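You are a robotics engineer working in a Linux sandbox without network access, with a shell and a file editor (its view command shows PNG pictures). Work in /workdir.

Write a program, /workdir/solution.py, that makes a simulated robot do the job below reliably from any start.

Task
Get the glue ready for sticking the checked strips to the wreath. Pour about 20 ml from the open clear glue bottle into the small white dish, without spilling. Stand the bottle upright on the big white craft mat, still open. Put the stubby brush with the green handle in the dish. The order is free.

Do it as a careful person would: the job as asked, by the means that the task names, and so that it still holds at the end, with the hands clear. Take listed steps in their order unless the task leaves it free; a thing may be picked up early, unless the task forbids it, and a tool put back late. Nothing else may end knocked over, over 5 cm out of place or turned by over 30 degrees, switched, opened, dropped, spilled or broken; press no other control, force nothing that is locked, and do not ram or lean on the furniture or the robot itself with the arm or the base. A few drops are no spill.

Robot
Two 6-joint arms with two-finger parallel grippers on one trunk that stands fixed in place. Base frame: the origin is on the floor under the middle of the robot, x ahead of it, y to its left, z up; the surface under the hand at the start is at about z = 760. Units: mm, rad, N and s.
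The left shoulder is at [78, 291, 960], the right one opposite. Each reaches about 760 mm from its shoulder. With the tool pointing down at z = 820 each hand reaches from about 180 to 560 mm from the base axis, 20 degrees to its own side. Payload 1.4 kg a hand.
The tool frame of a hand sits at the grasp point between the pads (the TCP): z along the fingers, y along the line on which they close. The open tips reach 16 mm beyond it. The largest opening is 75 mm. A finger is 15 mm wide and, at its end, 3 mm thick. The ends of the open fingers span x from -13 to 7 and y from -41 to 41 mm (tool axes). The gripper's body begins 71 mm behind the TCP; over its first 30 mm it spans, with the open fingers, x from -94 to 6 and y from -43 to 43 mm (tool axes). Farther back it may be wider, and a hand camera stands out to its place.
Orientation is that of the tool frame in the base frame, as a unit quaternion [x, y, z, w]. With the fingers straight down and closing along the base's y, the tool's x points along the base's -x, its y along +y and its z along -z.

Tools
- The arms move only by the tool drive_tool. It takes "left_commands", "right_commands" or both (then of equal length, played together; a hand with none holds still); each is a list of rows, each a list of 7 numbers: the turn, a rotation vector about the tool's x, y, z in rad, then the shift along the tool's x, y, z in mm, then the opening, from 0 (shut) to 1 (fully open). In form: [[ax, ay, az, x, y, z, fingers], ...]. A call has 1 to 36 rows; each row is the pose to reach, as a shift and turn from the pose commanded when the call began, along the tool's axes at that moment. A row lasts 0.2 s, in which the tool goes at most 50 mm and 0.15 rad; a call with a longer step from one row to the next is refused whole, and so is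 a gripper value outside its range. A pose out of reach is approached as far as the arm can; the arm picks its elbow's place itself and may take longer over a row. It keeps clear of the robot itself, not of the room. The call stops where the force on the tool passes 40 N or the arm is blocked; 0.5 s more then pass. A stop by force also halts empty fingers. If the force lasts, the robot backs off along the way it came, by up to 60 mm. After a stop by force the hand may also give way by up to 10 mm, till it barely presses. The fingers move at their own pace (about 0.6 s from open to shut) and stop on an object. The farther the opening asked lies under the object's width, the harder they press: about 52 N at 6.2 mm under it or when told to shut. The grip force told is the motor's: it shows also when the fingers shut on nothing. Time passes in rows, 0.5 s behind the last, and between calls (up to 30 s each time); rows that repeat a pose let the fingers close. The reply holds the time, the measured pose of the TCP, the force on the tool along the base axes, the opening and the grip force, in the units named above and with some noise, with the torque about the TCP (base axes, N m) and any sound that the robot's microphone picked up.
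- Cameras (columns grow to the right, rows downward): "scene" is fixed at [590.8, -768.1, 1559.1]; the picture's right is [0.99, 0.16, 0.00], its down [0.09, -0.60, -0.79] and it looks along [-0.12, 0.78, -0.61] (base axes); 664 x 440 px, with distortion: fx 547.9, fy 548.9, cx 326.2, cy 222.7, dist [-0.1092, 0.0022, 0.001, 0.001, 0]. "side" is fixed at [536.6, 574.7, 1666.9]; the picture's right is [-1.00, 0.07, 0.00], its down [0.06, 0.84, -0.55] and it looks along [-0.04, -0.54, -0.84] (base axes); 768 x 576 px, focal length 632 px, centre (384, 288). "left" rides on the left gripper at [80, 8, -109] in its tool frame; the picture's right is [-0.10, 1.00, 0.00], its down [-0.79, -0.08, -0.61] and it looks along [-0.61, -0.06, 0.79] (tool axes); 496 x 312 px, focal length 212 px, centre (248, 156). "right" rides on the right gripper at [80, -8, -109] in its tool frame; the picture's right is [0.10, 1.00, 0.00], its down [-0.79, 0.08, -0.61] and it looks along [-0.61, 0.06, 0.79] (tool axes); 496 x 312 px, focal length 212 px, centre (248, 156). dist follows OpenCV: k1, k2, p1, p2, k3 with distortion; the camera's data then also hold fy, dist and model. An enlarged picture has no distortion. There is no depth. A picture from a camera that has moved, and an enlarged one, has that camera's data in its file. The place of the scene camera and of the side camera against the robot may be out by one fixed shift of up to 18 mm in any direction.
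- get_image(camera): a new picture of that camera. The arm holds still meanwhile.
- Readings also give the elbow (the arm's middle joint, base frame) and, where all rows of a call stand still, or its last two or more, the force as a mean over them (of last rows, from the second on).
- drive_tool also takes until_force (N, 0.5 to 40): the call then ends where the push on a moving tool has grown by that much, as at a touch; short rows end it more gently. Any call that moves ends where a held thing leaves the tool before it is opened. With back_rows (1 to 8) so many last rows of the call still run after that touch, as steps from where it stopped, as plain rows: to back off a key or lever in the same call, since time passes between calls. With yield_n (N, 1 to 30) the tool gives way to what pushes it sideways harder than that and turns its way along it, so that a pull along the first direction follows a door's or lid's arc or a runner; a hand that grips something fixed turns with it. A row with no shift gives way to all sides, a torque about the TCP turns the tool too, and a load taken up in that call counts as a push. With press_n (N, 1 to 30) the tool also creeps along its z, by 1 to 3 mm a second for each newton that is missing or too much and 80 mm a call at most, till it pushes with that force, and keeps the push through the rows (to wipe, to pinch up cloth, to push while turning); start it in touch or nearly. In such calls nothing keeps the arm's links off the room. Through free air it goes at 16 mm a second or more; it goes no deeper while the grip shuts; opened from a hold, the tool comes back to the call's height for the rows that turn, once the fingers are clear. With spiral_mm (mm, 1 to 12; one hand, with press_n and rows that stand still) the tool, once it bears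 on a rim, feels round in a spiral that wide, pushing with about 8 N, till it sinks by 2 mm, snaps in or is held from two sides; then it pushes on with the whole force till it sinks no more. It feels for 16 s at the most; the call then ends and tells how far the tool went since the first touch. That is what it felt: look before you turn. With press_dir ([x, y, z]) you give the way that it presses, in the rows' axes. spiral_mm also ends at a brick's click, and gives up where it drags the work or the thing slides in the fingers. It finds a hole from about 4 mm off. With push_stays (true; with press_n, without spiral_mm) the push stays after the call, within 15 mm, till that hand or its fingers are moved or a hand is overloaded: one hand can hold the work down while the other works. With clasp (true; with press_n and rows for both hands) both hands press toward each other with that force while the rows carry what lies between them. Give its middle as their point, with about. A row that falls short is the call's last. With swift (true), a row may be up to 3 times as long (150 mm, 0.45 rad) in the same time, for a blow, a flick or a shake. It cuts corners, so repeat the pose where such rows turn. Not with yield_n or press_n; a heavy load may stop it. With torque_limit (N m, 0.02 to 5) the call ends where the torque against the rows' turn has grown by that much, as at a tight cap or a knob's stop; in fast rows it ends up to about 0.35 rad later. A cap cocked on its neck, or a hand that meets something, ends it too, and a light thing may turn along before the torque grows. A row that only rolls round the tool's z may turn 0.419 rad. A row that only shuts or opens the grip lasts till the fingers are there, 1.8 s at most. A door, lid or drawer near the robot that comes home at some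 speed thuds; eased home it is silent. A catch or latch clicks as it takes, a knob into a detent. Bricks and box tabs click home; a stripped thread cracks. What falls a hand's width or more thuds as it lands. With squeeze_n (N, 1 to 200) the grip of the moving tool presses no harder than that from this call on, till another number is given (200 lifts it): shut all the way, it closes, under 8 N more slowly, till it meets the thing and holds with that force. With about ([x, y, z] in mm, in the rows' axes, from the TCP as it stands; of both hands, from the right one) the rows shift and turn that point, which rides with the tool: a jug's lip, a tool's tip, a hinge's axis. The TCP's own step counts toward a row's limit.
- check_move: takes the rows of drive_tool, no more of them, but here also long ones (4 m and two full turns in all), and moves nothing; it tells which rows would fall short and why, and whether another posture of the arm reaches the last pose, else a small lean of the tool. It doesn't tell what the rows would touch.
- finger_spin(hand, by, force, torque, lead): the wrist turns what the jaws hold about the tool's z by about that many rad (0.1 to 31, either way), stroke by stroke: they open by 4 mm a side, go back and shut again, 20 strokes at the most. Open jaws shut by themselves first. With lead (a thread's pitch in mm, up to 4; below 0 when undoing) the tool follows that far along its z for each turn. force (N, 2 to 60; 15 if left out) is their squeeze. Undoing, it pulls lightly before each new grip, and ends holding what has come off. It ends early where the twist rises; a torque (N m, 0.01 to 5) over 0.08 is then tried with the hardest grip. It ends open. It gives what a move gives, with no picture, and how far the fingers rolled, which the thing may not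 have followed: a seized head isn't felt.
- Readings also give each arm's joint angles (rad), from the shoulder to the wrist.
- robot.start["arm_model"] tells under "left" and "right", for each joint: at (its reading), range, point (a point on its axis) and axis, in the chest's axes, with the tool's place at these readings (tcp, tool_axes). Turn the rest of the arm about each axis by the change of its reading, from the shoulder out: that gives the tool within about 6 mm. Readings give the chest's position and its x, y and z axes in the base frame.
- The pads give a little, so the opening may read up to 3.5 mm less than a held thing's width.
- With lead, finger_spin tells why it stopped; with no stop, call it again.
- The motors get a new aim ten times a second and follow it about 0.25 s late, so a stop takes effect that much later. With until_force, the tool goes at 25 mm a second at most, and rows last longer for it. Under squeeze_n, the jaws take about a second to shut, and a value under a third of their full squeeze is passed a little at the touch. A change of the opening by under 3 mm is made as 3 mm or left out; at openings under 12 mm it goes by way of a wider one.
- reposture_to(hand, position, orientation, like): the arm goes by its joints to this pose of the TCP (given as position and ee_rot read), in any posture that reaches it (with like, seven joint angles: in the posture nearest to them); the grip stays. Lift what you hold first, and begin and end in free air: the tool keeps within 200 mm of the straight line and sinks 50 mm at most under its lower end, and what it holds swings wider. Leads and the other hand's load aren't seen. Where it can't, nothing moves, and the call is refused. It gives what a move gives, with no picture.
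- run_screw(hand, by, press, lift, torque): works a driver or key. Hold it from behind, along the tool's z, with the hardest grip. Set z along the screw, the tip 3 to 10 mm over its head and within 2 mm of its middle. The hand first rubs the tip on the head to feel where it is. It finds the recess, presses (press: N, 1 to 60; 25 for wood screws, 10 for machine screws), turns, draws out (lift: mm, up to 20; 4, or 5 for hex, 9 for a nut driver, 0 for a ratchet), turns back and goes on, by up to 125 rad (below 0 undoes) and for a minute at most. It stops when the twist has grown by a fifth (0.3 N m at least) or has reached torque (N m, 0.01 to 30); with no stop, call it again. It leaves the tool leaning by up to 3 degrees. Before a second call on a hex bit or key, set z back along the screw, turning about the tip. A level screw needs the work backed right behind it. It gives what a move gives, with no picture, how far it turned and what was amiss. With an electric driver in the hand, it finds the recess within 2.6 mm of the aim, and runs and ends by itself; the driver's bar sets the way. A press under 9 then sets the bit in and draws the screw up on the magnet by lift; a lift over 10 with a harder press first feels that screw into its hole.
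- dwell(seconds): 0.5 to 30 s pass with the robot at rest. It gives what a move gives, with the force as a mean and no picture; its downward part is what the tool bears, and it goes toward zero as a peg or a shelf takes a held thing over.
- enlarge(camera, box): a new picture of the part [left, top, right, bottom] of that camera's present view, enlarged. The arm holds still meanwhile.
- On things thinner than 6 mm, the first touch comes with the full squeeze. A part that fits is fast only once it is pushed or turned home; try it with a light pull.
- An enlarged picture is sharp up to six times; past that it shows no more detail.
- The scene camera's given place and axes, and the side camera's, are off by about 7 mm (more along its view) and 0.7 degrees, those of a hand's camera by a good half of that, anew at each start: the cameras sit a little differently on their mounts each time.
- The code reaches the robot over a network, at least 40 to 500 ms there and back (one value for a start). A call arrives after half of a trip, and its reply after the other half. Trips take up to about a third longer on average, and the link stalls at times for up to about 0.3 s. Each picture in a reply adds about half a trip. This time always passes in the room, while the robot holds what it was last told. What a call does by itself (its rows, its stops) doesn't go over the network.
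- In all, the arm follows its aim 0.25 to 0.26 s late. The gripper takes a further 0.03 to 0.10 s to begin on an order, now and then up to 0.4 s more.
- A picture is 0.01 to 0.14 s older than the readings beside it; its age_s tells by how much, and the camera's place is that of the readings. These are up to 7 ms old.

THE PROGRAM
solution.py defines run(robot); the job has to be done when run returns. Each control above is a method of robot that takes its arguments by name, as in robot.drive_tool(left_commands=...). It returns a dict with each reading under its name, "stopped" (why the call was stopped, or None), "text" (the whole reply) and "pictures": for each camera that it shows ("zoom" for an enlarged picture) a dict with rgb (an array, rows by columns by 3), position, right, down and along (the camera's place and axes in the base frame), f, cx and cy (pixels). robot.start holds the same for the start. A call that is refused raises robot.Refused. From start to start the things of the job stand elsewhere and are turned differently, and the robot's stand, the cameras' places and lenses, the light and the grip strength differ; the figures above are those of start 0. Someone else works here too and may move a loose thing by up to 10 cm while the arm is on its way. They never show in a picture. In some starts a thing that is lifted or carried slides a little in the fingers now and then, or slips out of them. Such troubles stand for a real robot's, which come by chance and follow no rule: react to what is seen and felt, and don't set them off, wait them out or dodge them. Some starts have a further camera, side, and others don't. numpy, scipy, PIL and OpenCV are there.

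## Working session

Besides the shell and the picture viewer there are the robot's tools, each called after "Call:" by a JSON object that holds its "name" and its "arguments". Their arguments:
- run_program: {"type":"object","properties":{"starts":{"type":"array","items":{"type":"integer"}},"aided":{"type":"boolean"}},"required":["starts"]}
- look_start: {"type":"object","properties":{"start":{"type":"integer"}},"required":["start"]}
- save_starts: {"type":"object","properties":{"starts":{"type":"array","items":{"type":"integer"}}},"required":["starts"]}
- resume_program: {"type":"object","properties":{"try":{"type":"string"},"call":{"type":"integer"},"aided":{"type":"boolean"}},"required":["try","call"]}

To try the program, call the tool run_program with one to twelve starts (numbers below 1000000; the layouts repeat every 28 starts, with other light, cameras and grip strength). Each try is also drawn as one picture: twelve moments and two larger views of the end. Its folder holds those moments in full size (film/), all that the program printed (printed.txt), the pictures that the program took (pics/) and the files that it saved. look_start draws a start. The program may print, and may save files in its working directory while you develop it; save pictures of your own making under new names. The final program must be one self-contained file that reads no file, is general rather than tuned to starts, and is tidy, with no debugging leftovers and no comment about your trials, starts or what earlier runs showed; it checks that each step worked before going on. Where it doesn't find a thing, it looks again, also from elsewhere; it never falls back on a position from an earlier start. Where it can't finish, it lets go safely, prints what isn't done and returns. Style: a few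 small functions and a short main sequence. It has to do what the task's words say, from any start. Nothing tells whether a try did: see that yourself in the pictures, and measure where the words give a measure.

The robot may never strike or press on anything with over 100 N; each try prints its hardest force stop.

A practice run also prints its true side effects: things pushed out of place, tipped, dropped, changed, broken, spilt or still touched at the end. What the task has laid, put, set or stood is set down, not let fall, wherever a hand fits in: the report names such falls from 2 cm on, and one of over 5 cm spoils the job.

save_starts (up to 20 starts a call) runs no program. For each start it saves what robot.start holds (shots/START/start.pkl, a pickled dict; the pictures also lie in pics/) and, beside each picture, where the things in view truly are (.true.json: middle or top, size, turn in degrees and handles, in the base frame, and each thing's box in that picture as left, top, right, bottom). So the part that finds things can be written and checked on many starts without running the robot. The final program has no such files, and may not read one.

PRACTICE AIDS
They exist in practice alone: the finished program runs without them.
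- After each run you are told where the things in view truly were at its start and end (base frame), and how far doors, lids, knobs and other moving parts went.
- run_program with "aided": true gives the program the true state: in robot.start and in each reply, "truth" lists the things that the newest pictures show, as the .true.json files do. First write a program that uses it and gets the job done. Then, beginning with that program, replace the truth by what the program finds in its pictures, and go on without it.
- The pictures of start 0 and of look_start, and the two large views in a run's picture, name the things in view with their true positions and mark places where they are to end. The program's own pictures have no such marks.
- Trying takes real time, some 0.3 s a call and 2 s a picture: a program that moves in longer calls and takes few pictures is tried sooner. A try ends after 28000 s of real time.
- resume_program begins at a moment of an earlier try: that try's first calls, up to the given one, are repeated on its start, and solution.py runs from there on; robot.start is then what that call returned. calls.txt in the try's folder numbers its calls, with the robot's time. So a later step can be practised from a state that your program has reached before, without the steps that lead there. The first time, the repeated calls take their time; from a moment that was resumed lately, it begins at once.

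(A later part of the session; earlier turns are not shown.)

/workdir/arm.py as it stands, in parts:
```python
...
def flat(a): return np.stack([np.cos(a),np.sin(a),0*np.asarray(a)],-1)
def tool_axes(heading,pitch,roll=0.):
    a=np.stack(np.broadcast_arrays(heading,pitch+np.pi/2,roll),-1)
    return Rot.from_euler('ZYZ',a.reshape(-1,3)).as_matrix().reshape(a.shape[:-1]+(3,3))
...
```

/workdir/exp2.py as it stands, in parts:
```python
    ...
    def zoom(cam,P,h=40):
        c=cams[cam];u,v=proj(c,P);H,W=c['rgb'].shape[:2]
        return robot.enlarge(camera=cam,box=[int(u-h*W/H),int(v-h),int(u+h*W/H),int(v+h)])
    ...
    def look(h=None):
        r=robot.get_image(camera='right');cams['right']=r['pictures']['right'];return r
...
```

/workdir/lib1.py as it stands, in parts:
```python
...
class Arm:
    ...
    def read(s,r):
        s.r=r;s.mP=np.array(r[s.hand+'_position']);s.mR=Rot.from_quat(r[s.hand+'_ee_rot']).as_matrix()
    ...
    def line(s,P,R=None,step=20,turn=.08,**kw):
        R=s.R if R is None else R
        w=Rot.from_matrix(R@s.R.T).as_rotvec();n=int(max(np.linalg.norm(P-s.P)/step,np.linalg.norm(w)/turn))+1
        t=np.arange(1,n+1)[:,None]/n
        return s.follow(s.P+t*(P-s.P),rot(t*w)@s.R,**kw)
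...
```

Call:
{"name": "run_program", "arguments": {"starts": [20], "aided": true}}

```text
start 20: the program crashed; ended at 19 s after 11 calls; force stops 0; side effects: none; picture: runs/007_start20/film.png
truly, at the start (base frame, mm): tacky glue bottle middle [386.0, -240.0, 818.0], turned 61.0 degrees; glue dish middle [378.0, -46.0, 775.0], turned -22.0 degrees; craft mat middle [733.0, 52.0, 761.0], turned -90.0 degrees; stubby brush middle [384.0, -164.0, 767.0], turned -6.0 degrees; glue bottle cap middle [300.0, -280.0, 779.0], turned -90.0 degrees; spring clamp middle [443.0, 205.0, 765.0], turned -75.0 degrees; glue stick middle [523.0, -348.0, 774.0], slid to 0.0 (shut 0.0, open 60.0); fifth clamp jaw middle [455.0, 212.0, 765.0], turned to -0.0 degrees (shut 0.0, open 34.0); spring clamp middle [463.0, 270.0, 765.0], turned -24.0 degrees; fourth clamp jaw middle [465.0, 283.0, 765.0], turned to -0.0 degrees (shut 0.0, open 34.0); glue gun middle [636.0, -382.0, 774.0], turned 6.0 degrees; spring clamp middle [456.0, 323.0, 765.0], turned 22.0 degrees; third clamp jaw middle [448.0, 334.0, 765.0], turned to -0.0 degrees (shut 0.0, open 34.0); glue gun trigger middle [616.0, -377.0, 774.0], turned to -0.0 degrees (shut 0.0, open 17.0); clear ruler middle [673.0, -247.0, 763.0], turned -85.0 degrees; spring clamp middle [462.0, 379.0, 765.0], turned -12.0 degrees
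truly, at the end (base frame, mm): tacky glue bottle middle [386.0, -240.0, 818.0], turned 61.0 degrees; glue dish middle [378.0, -46.0, 775.0], turned -22.0 degrees; craft mat middle [733.0, 52.0, 761.0], turned -90.0 degrees; stubby brush middle [384.0, -164.0, 767.0], turned -6.0 degrees; glue stick middle [523.0, -348.0, 774.0], slid to 0.0 (shut 0.0, open 60.0); glue bottle cap middle [300.0, -280.0, 779.0], turned -90.0 degrees; glue gun switch middle [574.0, -427.0, 789.0], slid to -0.0 (shut 0.0, open 6.0); glue gun middle [636.0, -382.0, 774.0], turned 6.0 degrees; glue gun trigger middle [616.0, -377.0, 774.0], turned to -0.0 degrees (shut 0.0, open 17.0); clear ruler middle [673.0, -247.0, 763.0], turned -85.0 degrees; first clamp jaw middle [454.0, 441.0, 765.0], turned to -0.0 degrees (shut 0.0, open 34.0); spring clamp middle [460.0, 428.0, 765.0], turned 10.0 degrees; second clamp jaw middle [462.0, 393.0, 765.0], turned to -0.0 degrees (shut 0.0, open 34.0); spring clamp middle [462.0, 379.0, 765.0], turned -12.0 degrees; third clamp jaw middle [448.0, 334.0, 765.0], turned to -0.0 degrees (shut 0.0, open 34.0); spring clamp middle [456.0, 323.0, 765.0], turned 22.0 degrees
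truly, parts that move: glue stick slides from 0 (shut) to 60 (open) mm: 0 at the start, 0 to 0 on the way, 0 at the end; fifth clamp jaw turns from 0 (shut) to 34 (open) degrees: -0 at the start, -0 to -0 on the way, -0 at the end; fourth clamp jaw turns from 0 (shut) to 34 (open) degrees: -0 at the start, -0 to -0 on the way, -0 at the end; third clamp jaw turns from 0 (shut) to 34 (open) degrees: -0 at the start, -0 to -0 on the way, -0 at the end; glue gun trigger turns from 0 (shut) to 17 (open) degrees: -0 at the start, -0 to -0 on the way, -0 at the end; first clamp jaw turns from 0 (shut) to 34 (open) degrees: -0 at the start, -0 to -0 on the way, -0 at the end; second clamp jaw turns from 0 (shut) to 34 (open) degrees: -0 at the start, -0 to -0 on the way, -0 at the end; glue gun switch slides from 0 (shut) to 6 (open) mm: -0 at the start, -0 to -0 on the way, -0 at the end
EXTRA ['right hand out of reach, approached as far as the arm can: row 3 (row 3: joint 4 at its end (1 is at the shoulder); short by 8.0 mm and 0.0 rad)']
STOP None
Traceback (most recent call last):
  File "solution.py", line 85, in run
    A.line(G-100*flat(head)+[0,0,60],tool_axes(head,np.radians(43),np.pi));look();zoom('right',B,70)
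                                                                                  ~~~~^^^^^^^^^^^^^^
  File "solution.py", line 77, in zoom
    return robot.enlarge(camera=cam,box=[int(u-h*W/H),int(v-h),int(u+h*W/H),int(v+h)])
           ~~~~~~~~~~~~~^^^^^^^^^^^^^^^^^^^^^^^^^^^^^^^^^^^^^^^^^^^^^^^^^^^^^^^^^^^^^^
Refused: -3 is not a number from 0 to 312
```

```bash
cd /workdir; R=$(ls -d runs/* | tail -1); cut -c1-330 $R/printed.txt | grep -v '^left'; ls $R/pics/*.png | xargs -n1 basename | tr '\n' ' '
```

```text
EXTRA ['right hand out of reach, approached as far as the arm can: row 3 (row 3: joint 4 at its end (1 is at the shoulder); short by 8.0 mm and 0.0 rad)']
STOP None
Traceback (most recent call last):
  File "solution.py", line 85, in run
    A.line(G-100*flat(head)+[0,0,60],tool_axes(head,np.radians(43),np.pi));look();zoom('right',B,70)
                                                                                  ~~~~^^^^^^^^^^^^^^
  File "solution.py", line 77, in zoom
    return robot.enlarge(camera=cam,box=[int(u-h*W/H),int(v-h),int(u+h*W/H),int(v+h)])
           ~~~~~~~~~~~~~^^^^^^^^^^^^^^^^^^^^^^^^^^^^^^^^^^^^^^^^^^^^^^^^^^^^^^^^^^^^^^
Refused: -3 is not a number from 0 to 312
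000_left.png 000_right.png 000_scene.png 000_side.png 003_zoom.png 004_zoom.png 005_zoom.png 006_zoom.png 010_right.png 012_right.png 
```

```bash
cd /workdir && ls && cat arm.py && cat lib1.py && cat exp2.py
```

```text
arm.py
exp1.py
exp2.py
geo.py
grip_view.py
kin0.py
lib1.py
pics
pnp.py
runs
sheet.py
shots
solution.py
start0
survey.py
survey2.py
truth.py
v
import numpy as np
from scipy.spatial.transform import Rotation as Rot
TABLE=760.
UP=np.array([0,0,1.])
BASE={'left':np.array([60.,300,960]),'right':np.array([60.,-300,960])}
LOW=np.array([-2.5,-1.536,0.035,-1.536,-1.536,-2.059]);HIGH=np.array([2.5,2.059,3.054,1.536,1.536,2.059])
def rot(v): return Rot.from_rotvec(v).as_matrix()
def flat(a): return np.stack([np.cos(a),np.sin(a),0*np.asarray(a)],-1)
def tool_axes(heading,pitch,roll=0.):
    a=np.stack(np.broadcast_arrays(heading,pitch+np.pi/2,roll),-1)
    return Rot.from_euler('ZYZ',a.reshape(-1,3)).as_matrix().reshape(a.shape[:-1]+(3,3))
def ik(hand,P,R):
    W=P-166.3*R[...,2]-44*R[...,0]-BASE[hand]
    yaw=np.arctan2(W[...,1],W[...,0]);out=flat(yaw);side=flat(yaw+np.pi/2)
    z=R[...,2]
    turn=np.arcsin(np.clip((z*side).sum(-1),-1,1));phi=np.arctan2(-z[...,2],(z*out).sum(-1))
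    phi=np.where(phi<-2,phi+2*np.pi,phi)
    r=np.hypot(W[...,0],W[...,1])-20-74*np.cos(phi);h=W[...,2]+74*np.sin(phi)
    c=(r*r+h*h-264**2-252.2**2)/(2*264*252.2)
    bend=np.arccos(np.clip(c,-1,1))
    q2=np.arctan2(r,h)-np.arctan2(252.2*np.sin(bend),264+252.2*np.cos(bend));q3=bend+0.2402
    x0=-np.sin(phi)[...,None]*out-np.cos(phi)[...,None]*UP
    roll=np.arctan2(-(R[...,1]*x0).sum(-1),(R[...,0]*x0).sum(-1))
    q=np.stack([yaw,q2,q3,phi-q2-q3+np.pi/2,turn,roll],-1)
    margin=np.minimum(np.minimum(q-LOW,HIGH-q).min(-1),np.where(np.abs(c)<1,bend-.2,-np.abs(c)))
    return q,margin
def fk(hand,q):
    yaw,q2,q3,q4,turn,roll=np.moveaxis(q,-1,0)
    out=flat(yaw)
    link=lambda a:np.sin(a)[...,None]*out+np.cos(a)[...,None]*UP
    S=BASE[hand]+20*out;E=S+264*link(q2);J=E+252.2*link(q2+q3-.2402);W=J+74*link(q2+q3+q4)
    a=np.stack([yaw,q2+q3+q4,-turn],-1)
    R=(Rot.from_euler('ZYX',a.reshape(-1,3))*Rot.from_rotvec(np.reshape(roll,(-1,1))*UP)).as_matrix().reshape(a.shape[:-1]+(3,3))
    return W+166.3*R[...,2]+44*R[...,0],R,np.stack([S,E,J,W],-2)
def joints(hand,r):
    q=r[hand+'_joint angles'];s=1 if hand=='right' else -1
    return np.array([s*q[0],q[1],q[3],q[4],s*(np.pi/2-q[5]),s*q[6]])
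if __name__=='__main__':
    from truth import *
    np.set_printoptions(precision=3,suppress=True)
    for s in(0,9):
      d=start(s)
      for h in BASE:
        P=np.array(d[h+'_position']);R=Rot.from_quat(d[h+'_ee_rot']).as_matrix()
        q=joints(h,d);print(q,ik(h,P,R),fk(h,q)[0]-P,np.abs(fk(h,q)[1]-R).max(),fk(h,q)[2][1]-d[h+'_elbow'])
    q=np.array([.3,.5,1.5,.4,.6,-1.]);print(ik('left',*fk('left',q)[:2]));print(tool_axes(0,np.pi/2))
def proj(c,P):
    d=np.array(P,float)-c['position']
    x,y=d@c['right']/(d@c['along']),d@c['down']/(d@c['along'])
    if 'dist' in c:
        k=c['dist']; r=x*x+y*y; s=1+k[0]*r+k[1]*r*r
        x,y=x*s,y*s
    return c['cx']+c['f']*x,c['cy']+c.get('fy',c['f'])*y
class Arm:
    def __init__(s,robot,hand):
        s.robot,s.hand=robot,hand;s.read(robot.start);s.P,s.R=s.mP,s.mR;s.grip=1.
    def read(s,r):
        s.r=r;s.mP=np.array(r[s.hand+'_position']);s.mR=Rot.from_quat(r[s.hand+'_ee_rot']).as_matrix()
    def follow(s,Ps,Rs,**kw):
        for i in range(0,len(Ps),36):
            rows=[[*Rot.from_matrix(s.R.T@R).as_rotvec(),*(s.R.T@(P-s.P)),s.grip] for P,R in zip(Ps[i:i+36],Rs[i:i+36])]
            r=s.robot.drive_tool(**{s.hand+'_commands':np.array(rows).tolist()},**kw);s.read(r)
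            extra=[l for l in r['text'].split('\n') if not l.startswith(('left_','right_','chest','time','right joints','left joints'))]
            if extra: print('EXTRA',extra)
            if r['stopped'] or np.linalg.norm(s.mP-Ps[i:i+36][-1])>25:
                print('STOP',r['stopped']);s.P,s.R=s.mP,s.mR;return r
            s.P,s.R=Ps[i:i+36][-1],Rs[i:i+36][-1]
        return r
    def line(s,P,R=None,step=20,turn=.08,**kw):
        R=s.R if R is None else R
        w=Rot.from_matrix(R@s.R.T).as_rotvec();n=int(max(np.linalg.norm(P-s.P)/step,np.linalg.norm(w)/turn))+1
        t=np.arange(1,n+1)[:,None]/n
        return s.follow(s.P+t*(P-s.P),rot(t*w)@s.R,**kw)
    def jmove(s,P,R,step=.06):
        a=ik(s.hand,s.P,s.R)[0];b,m=ik(s.hand,P,R);assert m>0,(b,m)
        n=int(np.abs(b-a).sum()/step/1.5)+1;t=np.arange(1,n+1)[:,None]/n
        return s.follow(*fk(s.hand,a+t*(b-a))[:2])
def run(robot):
    np.set_printoptions(precision=2,suppress=True)
    T={t['name']:t for t in robot.start['truth']}
    B=np.array(T['tacky glue bottle']['centre']);D=np.array(T['glue dish']['centre'])
    A=Arm(robot,'right');L=Arm(robot,'left');L.jmove(np.array([230,500,1020.]),tool_axes(np.radians(50),np.radians(85)))
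    cams=dict(robot.start['pictures'])
    def zoom(cam,P,h=40):
        c=cams[cam];u,v=proj(c,P);H,W=c['rgb'].shape[:2]
        return robot.enlarge(camera=cam,box=[int(u-h*W/H),int(v-h),int(u+h*W/H),int(v+h)])
    def tr(r): return [(t['centre'],t['tilt']) for t in r['truth'] if 'bottle'==t['name'][-6:]]
    def look(h=None):
        r=robot.get_image(camera='right');cams['right']=r['pictures']['right'];return r
    zoom('scene',B,37);zoom('side',B,48);zoom('scene',D,37);zoom('side',D,48)
    head=np.radians(100);p=np.radians(48);R=tool_axes(head,p,np.pi);h=62
    G=np.r_[B[:2],TABLE+h]
    A.line(A.P+[60,0,30]);A.jmove(G-60*flat(head)+[0,0,110],R);look()
    A.line(G-100*flat(head)+[0,0,60],tool_axes(head,np.radians(43),np.pi));look();zoom('right',B,70)
    A.line(G-70*R[:,2],R);print(A.mP,A.P);look();zoom('right',B,70)
    A.line(G,step=8);print(A.mP,A.P);look();zoom('scene',B,60);zoom('side',B,70)
    A.grip=0;r=A.line(G,squeeze_n=25);print(r['right_gripper_width'],tr(look()));zoom('right',B,70)
    A.line(G+[0,0,70],step=10);print(A.mP,A.P,tr(look()))
    b=R.T@UP
    best=None
    for psi in np.radians(np.arange(90,271,10)):
        m=min(ik('right',np.r_[D[:2],830]-50*(tool_axes(psi,p+t,np.pi)@b),tool_axes(psi,p+t,np.pi))[1] for t in(.7,1.2,1.7))
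        print(np.degrees(psi),m)
    psi=np.radians(140);d=flat(psi)
    def pose(t):
        Q=tool_axes(psi,p+np.radians(t),np.pi);lipz=np.interp(t,[0,40,60,80,100],[945,885,850,822,812])
        L=np.r_[D[:2],lipz+9]-d*np.interp(t,[0,40,60],[45,20,3])
        return L-Q@b*(116-h),Q
    A.jmove(*pose(30));look()
    Ps,Rs=zip(*[pose(t) for t in np.arange(30,60.1,2.5)]);A.follow(Ps,Rs);look()
    zoom('scene',D+[0,0,40],70);zoom('side',D+[0,0,40],90)
    box=[149,0,347,124]
    for t in [70,76,79,82,84,86,86,86,86,88,88,88,88,90,90,90,90,90,90]:
        r=A.line(*pose(t),turn=.03)
        z=robot.enlarge(camera='right',box=[124,0,372,156])
        print(t,r['time'],np.degrees(np.arccos((A.mR@b)[2])).round(2),A.mP-A.P,r['right_ft_force'],tr(z))
        if t in(86,90) and r['time']: zoom('side',D,48)
    look()
    Ps,Rs=zip(*[pose(t) for t in np.arange(90,59,-4)]);A.follow(Ps,Rs)
    robot.enlarge(camera='right',box=[124,0,372,156]);zoom('side',D,48)
    robot.dwell(seconds=8);robot.enlarge(camera='right',box=[124,0,372,156]);zoom('side',D,48)
    Ps,Rs=zip(*[pose(t) for t in np.arange(60,29,-4)]);A.follow(Ps,Rs);look();zoom('right',D,60)
    A.jmove(G+[0,0,70],R);A.line(G,step=5);A.grip=1;A.line(G);A.line(G-70*R[:,2],step=10);look()
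    zoom('scene',B,37);zoom('side',B,48);zoom('side',D,48);zoom('scene',D,37)
```

```bash
cd /workdir && cat survey.py && cat survey2.py && cat truth.py geo.py sheet.py
```

```text
from arm import *
from truth import *
np.set_printoptions(precision=2,suppress=True,linewidth=170)
def hand_balls(w):
    f=np.array([[-3,3,10,7],[-5,8,-12,13],[-8,13,-45,17],[-35,10,-40,16],[-65,9,-52,13],[-90,9,-52,12]],float)+[0,w,0,0]
    f=np.r_[f,[[-15,26,-80,22],[-72,26,-80,22]]]
    return np.r_[f,f*[1,-1,1,1],[[-44,0,-115,34],[-44,0,-160,34],[25,0,-113,12],[55,0,-113,12],[88,0,-118,24]]]
def balls(hand,q,held):
    P,R,J=fk(hand,q)
    C=P[...,None,:]+np.einsum('...ij,kj->...ki',R,held[:,:3])
    E,K,W=J[...,1,:],J[...,2,:],J[...,3,:]
    n=np.cross(flat(q[...,0]+np.pi/2),(K-W)/74)
    A=np.stack([W+58*n,K,.7*K+.3*E,.35*K+.65*E,E],-2)
    return np.concatenate([C,A],-2),np.r_[held[:,3],40,42,34,34,45]
def clear(hand,q,held,things):
    C,r=balls(hand,q,held)
    d=np.abs(C-[80,0,863])-[120,410,30]
    bar=np.linalg.norm(np.maximum(d,0),axis=-1)+np.minimum(d.max(-1),0)
    g=np.minimum(bar,C[...,2]-TABLE)
    g=np.minimum(g,np.hypot(*np.moveaxis(C[...,:2]-BASE[hand][:2],-1,0))-50+1000*(np.arange(len(r))>=len(r)-3))
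    for x,y,rad,h in things:
        a=np.hypot(C[...,0]-x,C[...,1]-y)-rad;b=C[...,2]-TABLE-h
        g=np.minimum(g,np.hypot(np.maximum(a,0),np.maximum(b,0))+np.minimum(np.maximum(a,b),0))
    return (g-r).min(-1)
H=np.radians(np.arange(0,360,10))
def rng(ok):
    return ''.join('#' if o else '.' for o in ok)
if __name__=='__main__':
  for s in range(28):
    T=truth(s);B=np.array(T['tacky glue bottle']['centre']);D=np.array(T['glue dish']['centre']);U=np.array(T['stubby brush']['centre']);M=T['craft mat']
    a=np.radians(M['yaw']+90);m=np.array(M['centre']);ex,ey=flat(a),flat(a+np.pi/2)
    cap=m+ex*(350-783)+ey*(-332)
    th=[(*cap[:2],13,38),(*U[:2],35,14)]
    spots=[m-165*ex+y*ey for y in(-180,-90,0,90,180,260)]
    for hand in BASE:
      for pp in(50,):
        p=np.radians(pp);h=62
        R=tool_axes(H,p,np.pi);G=np.r_[B[:2],TABLE+h]+0*flat(H)
        ok=np.ones(36,bool)
        for back in(0,50):
            q,mg=ik(hand,G-back*R[...,2],R);ok&=(mg>.08)&(clear(hand,q,hand_balls(37.5),th+[(*D[:2],38,29)])>12)
        q,mg=ik(hand,G+[0,0,60],R);ok&=mg>.05
        b=R[0].T@UP
        held=np.r_[hand_balls(22.5),[[*(b*k),23] for k in(-40,-10,15)],[[*(b*45),12]]]
        ok2=np.ones(36,bool)
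        for t,lz in((55,75),(75,62),(95,52)):
            R2=tool_axes(H,p+np.radians(t),np.pi);Q=R2@b
            P=np.r_[D[:2],TABLE+lz+8]-Q*(116-h)
            q,mg=ik(hand,P,R2);ok2&=(mg>.08)&(clear(hand,q,held,th+[(*D[:2],38,29)])>6)
        n=0
        for S in spots:
            G=np.r_[S[:2],TABLE+h]+0*flat(H);o=np.ones(36,bool)
            for off in(0*G,-50*R[...,2],0*G+[0,0,50]):
                q,mg=ik(hand,G+off,R);o&=(mg>.08)&(clear(hand,q,hand_balls(37.5),[])>12)
            n+=o.any()
        print(s,hand[0],pp,B[:2],D[:2],'\t',rng(ok),rng(ok2),n,'OK' if ok.any() and ok2.any() and n else '')
from survey import *
import sys
H=np.radians(np.arange(0,360,5))
def run(s,hand,pp,h,roll,alphas):
    T=truth(s);B=np.array(T['tacky glue bottle']['centre']);D=np.array(T['glue dish']['centre']);U=np.array(T['stubby brush']['centre']);M=T['craft mat']
    a=np.radians(M['yaw']+90);m=np.array(M['centre']);ex,ey=flat(a),flat(a+np.pi/2)
    cap=m+ex*(350-783)+ey*(-332)
    th=[(*cap[:2],13,38),(*U[:2],35,14),(*D[:2],38,29)]
    spots=[m-170*ex+y*ey for y in(-220,-180,-90,0,90,180,260)]
    p=np.radians(pp)
    R=tool_axes(H,p,roll);G=np.r_[B[:2],TABLE+h]+0*flat(H)
    ok=np.ones(len(H),bool)
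    for back in(0,50):
        q,mg=ik(hand,G-back*R[...,2],R);ok&=(mg>.08)&(clear(hand,q,hand_balls(37.5),th)>12)
    q,mg=ik(hand,G+[0,0,60],R);ok&=mg>.05
    b=R[0].T@UP
    held=np.r_[hand_balls(22.5),[[*(b*(k-h)),23] for k in(18,45,80)],[[*(b*(106-h)),12]]]
    best=(0,0,0)
    for lip in (50,60,70,80,90):
      n2=0
      for al in alphas:
        ok2=np.ones(len(H),bool)
        for t,lz in((55,lip+40),(75,lip+10),(95,lip)):
            R2=rot(np.radians(t)*flat(H+np.radians(al)+np.pi/2))@R;Q=R2@b
            P=np.r_[D[:2],TABLE+lz+10]-Q*(116-h)
            q,mg=ik(hand,P,R2);ok2&=(mg>.08)&(clear(hand,q,held,th)>8)
        n2+=ok2.sum()
      if n2>2: break
    n=0
    for S in spots:
        G=np.r_[S[:2],TABLE+h]+0*flat(H);o=np.ones(len(H),bool)
        for off in(0*G,-50*R[...,2],0*G+[0,0,50]):
            q,mg=ik(hand,G+off,R);o&=(mg>.08)&(clear(hand,q,hand_balls(37.5),[])>12)
        n+=o.sum()
    return f'{pp}:{ok.sum():2d}/{n2:3d}@{lip}/{n:3d}'+('*' if ok.any() and n2 and n else ' ')
for s in range(28):
    for hand in BASE:
        print(f'{s:2d}',hand[0],'B',*[run(s,hand,p,h,np.pi,(-30,0,30)) for p,h in((42,66),(50,62),(60,60))],'A',*[run(s,hand,p,h,0,(-40,-20,0,20,40)) for p,h in((24,68),(32,58),(40,50))])
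import json,glob,pickle,numpy as np
def truth(s):
    T={}
    for f in sorted(glob.glob(f'/workdir/shots/{s}/pics/*.true.json')):
        for t in json.load(open(f))['things']:
            T.setdefault(t['name'],t)
    return T
def start(s): return pickle.load(open(f'/workdir/shots/{s}/start.pkl','rb'))
if __name__=='__main__':
  for s in range(40):
    T=truth(s); d=start(s)
    print(s,list(d['pictures']), 'L',d['left_position'],'R',d['right_position'], d['chest position'])
    for n in ['tacky glue bottle','glue dish','stubby brush','craft mat','glue bottle cap']:
        t=T.get(n)
        if t: print('    ',n,t['centre'],t['size'],t['yaw'],t['foot_top_z'])
import numpy as np,cv2,json
np.set_printoptions(precision=2,suppress=True,linewidth=170)
def cam(f):
    c={k:(np.array(v) if isinstance(v,list) else v) for k,v in json.load(open(f[:-4]+'.json')).items()}
    c['rgb']=cv2.imread(f)[:,:,::-1].copy()
    return c
def proj(c,P):
    d=np.array(P,float)-c['position']
    z=d@c['along'];x,y=d@c['right']/z,d@c['down']/z
    if 'dist' in c:
        k=c['dist']; r=x*x+y*y; s=1+k[0]*r+k[1]*r*r+k[4]*r**3
        x,y=x*s+2*k[2]*x*y+k[3]*(r+2*x*x),y*s+k[2]*(r+2*y*y)+2*k[3]*x*y
    return np.stack([c['cx']+c['f']*x,c['cy']+c.get('fy',c['f'])*y],-1)
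def ray(c,u,v):
    x,y=(u-c['cx'])/c['f'],(v-c['cy'])/c.get('fy',c['f'])
    if 'dist' in c:
        x,y=cv2.undistortPoints(np.array([[[x,y]]],float),np.eye(3),np.array(c['dist'],float))[0,0]
    return c['along']+x*c['right']+y*c['down']
def onz(c,u,v,z):
    r=ray(c,u,v);return c['position']+r*(z-c['position'][2])/r[2]
import cv2,numpy as np,sys
def sheet(files,out,cols,scale=1.0,labels=None):
    ims=[cv2.imread(f) if isinstance(f,str) else f for f in files]
    ims=[cv2.resize(i,None,fx=scale,fy=scale,interpolation=cv2.INTER_AREA if scale<1 else cv2.INTER_CUBIC) for i in ims]
    h=max(i.shape[0] for i in ims); w=max(i.shape[1] for i in ims)
    rows=(len(ims)+cols-1)//cols
    S=np.zeros((rows*h,cols*w,3),np.uint8)
    for k,i in enumerate(ims):
        r,c=divmod(k,cols); S[r*h:r*h+i.shape[0],c*w:c*w+i.shape[1]]=i
        if labels: cv2.putText(S,str(labels[k]),(c*w+4,r*h+16),0,0.55,(0,255,255),2)
    cv2.imwrite(out,S)
if __name__=='__main__':
    sheet(sys.argv[4:],sys.argv[1],int(sys.argv[2]),float(sys.argv[3]),[f.split('/')[-1][:-4] for f in sys.argv[4:]])
```

```bash
cd /workdir && ls runs/007*/ runs/007*/pics && cat runs/007*/printed.txt | head -30; python3 sheet.py v/a.png 2 1.5 runs/007_start20/pics/010_right.png runs/007_start20/pics/012_right.png
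```

```text
runs/007_start20/:
calls.txt
film
film.png
pics
printed.txt
solution.py

runs/007_start20/pics:
000_left.json
000_left.png
000_right.json
000_right.png
000_scene.json
000_scene.png
000_side.json
000_side.png
003_zoom.json
003_zoom.png
004_zoom.json
004_zoom.png
005_zoom.json
005_zoom.png
006_zoom.json
006_zoom.png
010_right.json
010_right.png
012_right.json
012_right.png
EXTRA ['right hand out of reach, approached as far as the arm can: row 3 (row 3: joint 4 at its end (1 is at the shoulder); short by 8.0 mm and 0.0 rad)']
STOP None
Traceback (most recent call last):
  File "solution.py", line 85, in run
    A.line(G-100*flat(head)+[0,0,60],tool_axes(head,np.radians(43),np.pi));look();zoom('right',B,70)
                                                                                  ~~~~^^^^^^^^^^^^^^
  File "solution.py", line 77, in zoom
    return robot.enlarge(camera=cam,box=[int(u-h*W/H),int(v-h),int(u+h*W/H),int(v+h)])
           ~~~~~~~~~~~~~^^^^^^^^^^^^^^^^^^^^^^^^^^^^^^^^^^^^^^^^^^^^^^^^^^^^^^^^^^^^^^
Refused: -3 is not a number from 0 to 312
```

View /workdir/v/a.png

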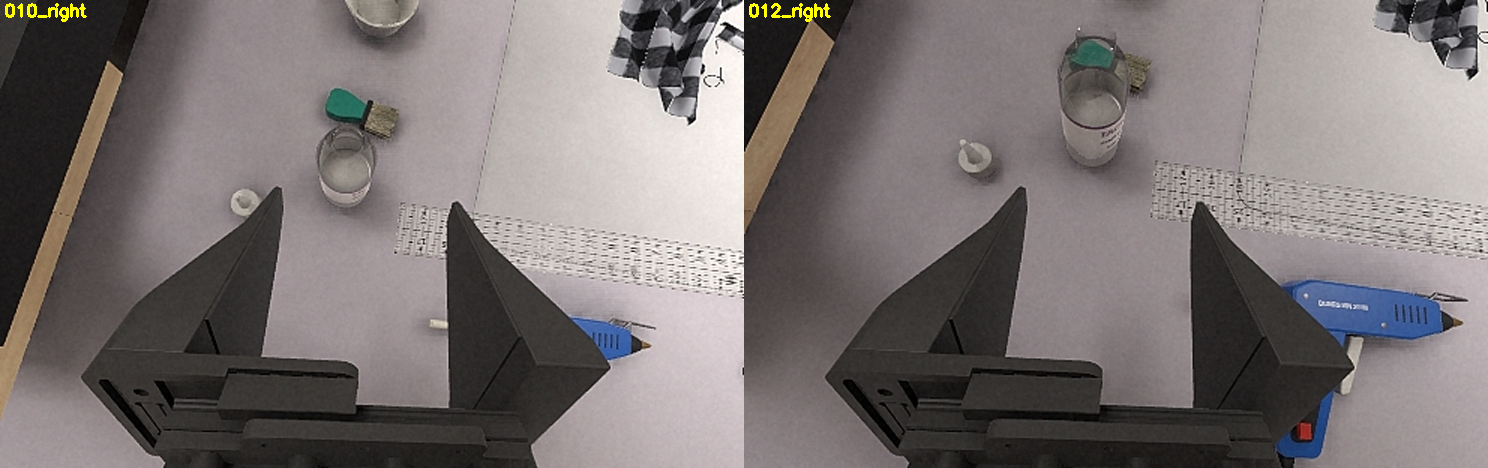

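```bash
cd /workdir && python3 - <<'E'
s=open('exp2.py').read()
s=s.replace("""return robot.enlarge(camera=cam,box=[int(u-h*W/H),int(v-h),int(u+h*W/H),int(v+h)])""","""w=h*W/H;u=np.clip(u,w,W-w);v=np.clip(v,h,H-h)
        return robot.enlarge(camera=cam,box=[int(u-w),int(v-h),int(u+w),int(v+h)])""")
s=s.replace("""    A.line(G-100*flat(head)+[0,0,60],tool_axes(head,np.radians(43),np.pi));look();zoom('right',B,70)\n""","")
open('exp2.py','w').write(s)
E
(sed '/^if __name__/,$d' arm.py; cat lib1.py exp2.py) > solution.py
```

```text
(no output)
```

Call:
{"name": "run_program", "arguments": {"starts": [20], "aided": true}}

```text
start 20: the program ran to its end; ended at 105 s after 93 calls; force stops 0; side effects: none; picture: runs/008_start20/film.png
truly, at the start (base frame, mm): tacky glue bottle middle [386.0, -240.0, 818.0], turned 61.0 degrees; glue dish middle [378.0, -46.0, 775.0], turned -22.0 degrees; craft mat middle [733.0, 52.0, 761.0], turned -90.0 degrees; stubby brush middle [384.0, -164.0, 767.0], turned -6.0 degrees; glue bottle cap middle [300.0, -280.0, 779.0], turned -90.0 degrees; spring clamp middle [443.0, 205.0, 765.0], turned -75.0 degrees; glue stick middle [523.0, -348.0, 774.0], slid to 0.0 (shut 0.0, open 60.0); fifth clamp jaw middle [455.0, 212.0, 765.0], turned to -0.0 degrees (shut 0.0, open 34.0); spring clamp middle [463.0, 270.0, 765.0], turned -24.0 degrees; fourth clamp jaw middle [465.0, 283.0, 765.0], turned to -0.0 degrees (shut 0.0, open 34.0); glue gun middle [636.0, -382.0, 774.0], turned 6.0 degrees; spring clamp middle [456.0, 323.0, 765.0], turned 22.0 degrees; third clamp jaw middle [448.0, 334.0, 765.0], turned to -0.0 degrees (shut 0.0, open 34.0); glue gun trigger middle [616.0, -377.0, 774.0], turned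 to -0.0 degrees (shut 0.0, open 17.0); clear ruler middle [673.0, -247.0, 763.0], turned -85.0 degrees; spring clamp middle [462.0, 379.0, 765.0], turned -12.0 degrees
truly, at the end (base frame, mm): tacky glue bottle middle [394.0, -238.0, 818.0], turned 60.0 degrees; glue dish middle [375.0, -44.0, 775.0], turned -23.0 degrees; craft mat middle [733.0, 52.0, 761.0], turned -90.0 degrees; stubby brush middle [384.0, -164.0, 767.0], turned -6.0 degrees; glue bottle cap middle [300.0, -280.0, 779.0], turned -90.0 degrees; glue stick middle [523.0, -348.0, 774.0], slid to 0.0 (shut 0.0, open 60.0); glue gun middle [636.0, -382.0, 774.0], turned 6.0 degrees; glue gun trigger middle [616.0, -377.0, 774.0], turned to -0.0 degrees (shut 0.0, open 17.0); clear ruler middle [673.0, -247.0, 763.0], turned -85.0 degrees; first clamp jaw middle [454.0, 441.0, 765.0], turned to -0.0 degrees (shut 0.0, open 34.0); spring clamp middle [460.0, 428.0, 765.0], turned 10.0 degrees; second clamp jaw middle [462.0, 393.0, 765.0], turned to -0.0 degrees (shut 0.0, open 34.0); spring clamp middle [462.0, 379.0, 765.0], turned -12.0 degrees; third clamp jaw middle [448.0, 334.0, 765.0], turned to -0.0 degrees (shut 0.0, open 34.0); spring clamp middle [456.0, 323.0, 765.0], turned 22.0 degrees; wire wreath ring middle [530.0, 580.0, 767.0], turned -78.0 degrees
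truly, parts that move: glue stick slides from 0 (shut) to 60 (open) mm: 0 at the start, 0 to 0 on the way, 0 at the end; fifth clamp jaw turns from 0 (shut) to 34 (open) degrees: -0 at the start, -0 to -0 on the way, -0 at the end; fourth clamp jaw turns from 0 (shut) to 34 (open) degrees: -0 at the start, -0 to -0 on the way, -0 at the end; third clamp jaw turns from 0 (shut) to 34 (open) degrees: -0 at the start, -0 to -0 on the way, -0 at the end; glue gun trigger turns from 0 (shut) to 17 (open) degrees: -0 at the start, -0 to -0 on the way, -0 at the end; first clamp jaw turns from 0 (shut) to 34 (open) degrees: -0 at the start, -0 to -0 on the way, -0 at the end; second clamp jaw turns from 0 (shut) to 34 (open) degrees: -0 at the start, -0 to -0 on the way, -0 at the end; glue gun switch slides from 0 (shut) to 6 (open) mm: -0 at the start, -0 to -0 on the way, -0 at the end
EXTRA ['right hand out of reach, approached as far as the arm can: row 3 (row 3: joint 4 at its end (1 is at the shoulder); short by 8.0 mm and 0.0 rad)']
STOP None
[ 395.4 -287.4  875.7] [ 394.13 -286.13  874.02]
[ 389.1 -242.1  822.9] [ 386. -240.  822.]
44.5 [([394.0, -238.0, 818.0], 0)]
[ 385.8 -241.1  881.6] [ 386. -240.  892.] [([393.0, -238.0, 877.0], 1)]
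90.0 -0.5639140280658652
100.0 -0.41484790192062526
110.0 -0.23223011046808972
119.99999999999999 -0.006644751737054477
130.0 0.2647705227516193
140.0 0.5675291385018324
150.0 0.604154761677165
160.0 0.5801840336589491
170.0 0.5391393442731544
180.0 0.5021740051496686
190.0 0.47098708435534564
200.0 0.4473806336227699
210.00000000000003 0.4330288969549585
220.0 0.42911727359412666
230.0 0.4359944398531532
239.99999999999997 0.4530549926058207
250.00000000000003 0.47893881706531793
260.0 0.5119042965087222
270.0 0.5501614820637241
70 41.4 68.88 [-1.77 -0.15 -7.83] [3.9, 3.6, -1.2] [([423.0, -95.0, 801.0], 68)]
76 43.4 74.94 [-0.84 -0.19 -3.74] [2.9, 2.8, -1.2] [([426.0, -98.0, 802.0], 74)]
79 45.0 78.32 [ 0.3 -1.3 -2.9] [4.4, 4.4, -0.6] [([429.0, -100.0, 801.0], 78)]
82 46.6 80.67 [-0.36  0.   -2.18] [3.7, 4.5, -0.4] [([430.0, -101.0, 802.0], 81)]
84 48.2 82.96 [ 0.26 -0.65 -2.56] [0.1, 0.7, 0.5] [([430.0, -100.0, 803.0], 83)]
86 49.8 84.67 [-0.16 -0.25 -2.53] [0.4, -0.3, 0.2] [([430.0, -101.0, 804.0], 84)]
86 51.6 84.67 [-0.26 -0.25 -2.53] [-0.1, 0.5, 0.1] [([430.0, -101.0, 804.0], 84)]
86 53.5 84.67 [-0.36 -0.25 -2.63] [0.3, -0.3, -0.4] [([430.0, -101.0, 804.0], 84)]
86 55.4 84.67 [-0.46 -0.15 -2.73] [1.0, -0.4, 0.5] [([430.0, -101.0, 804.0], 84)]
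88 57.4 87.11 [ 0.06 -0.28 -3.22] [2.7, 2.8, -0.5] [([431.0, -101.0, 804.0], 87)]
88 58.9 87.11 [ 0.06 -0.38 -3.32] [2.5, 2.6, 0.5] [([431.0, -101.0, 804.0], 87)]
88 60.2 87.11 [ 0.06 -0.38 -3.32] [2.6, 1.8, 1.1] [([431.0, -101.0, 804.0], 87)]
88 61.6 87.11 [-0.04 -0.38 -3.32] [1.1, 2.2, 0.0] [([431.0, -101.0, 804.0], 87)]
90 63.3 88.79 [-0.66  0.24 -2.1 ] [0.2, -1.0, -0.3] [([431.0, -102.0, 806.0], 88)]
90 65.1 88.79 [-0.76  0.24 -2.1 ] [0.7, -0.6, -0.5] [([431.0, -102.0, 806.0], 88)]
90 66.9 88.79 [-0.86  0.24 -2.2 ] [-0.5, 0.4, 0.9] [([430.0, -102.0, 806.0], 88)]
90 68.7 88.83 [-0.86  0.24 -2.3 ] [1.2, -0.4, -0.2] [([430.0, -102.0, 806.0], 88)]
90 70.5 88.81 [-0.96  0.24 -2.4 ] [0.6, 0.2, 1.2] [([430.0, -102.0, 806.0], 88)]
90 72.3 88.81 [-1.06  0.24 -2.4 ] [0.1, -1.0, 0.7] [([430.0, -102.0, 806.0], 88)]
```

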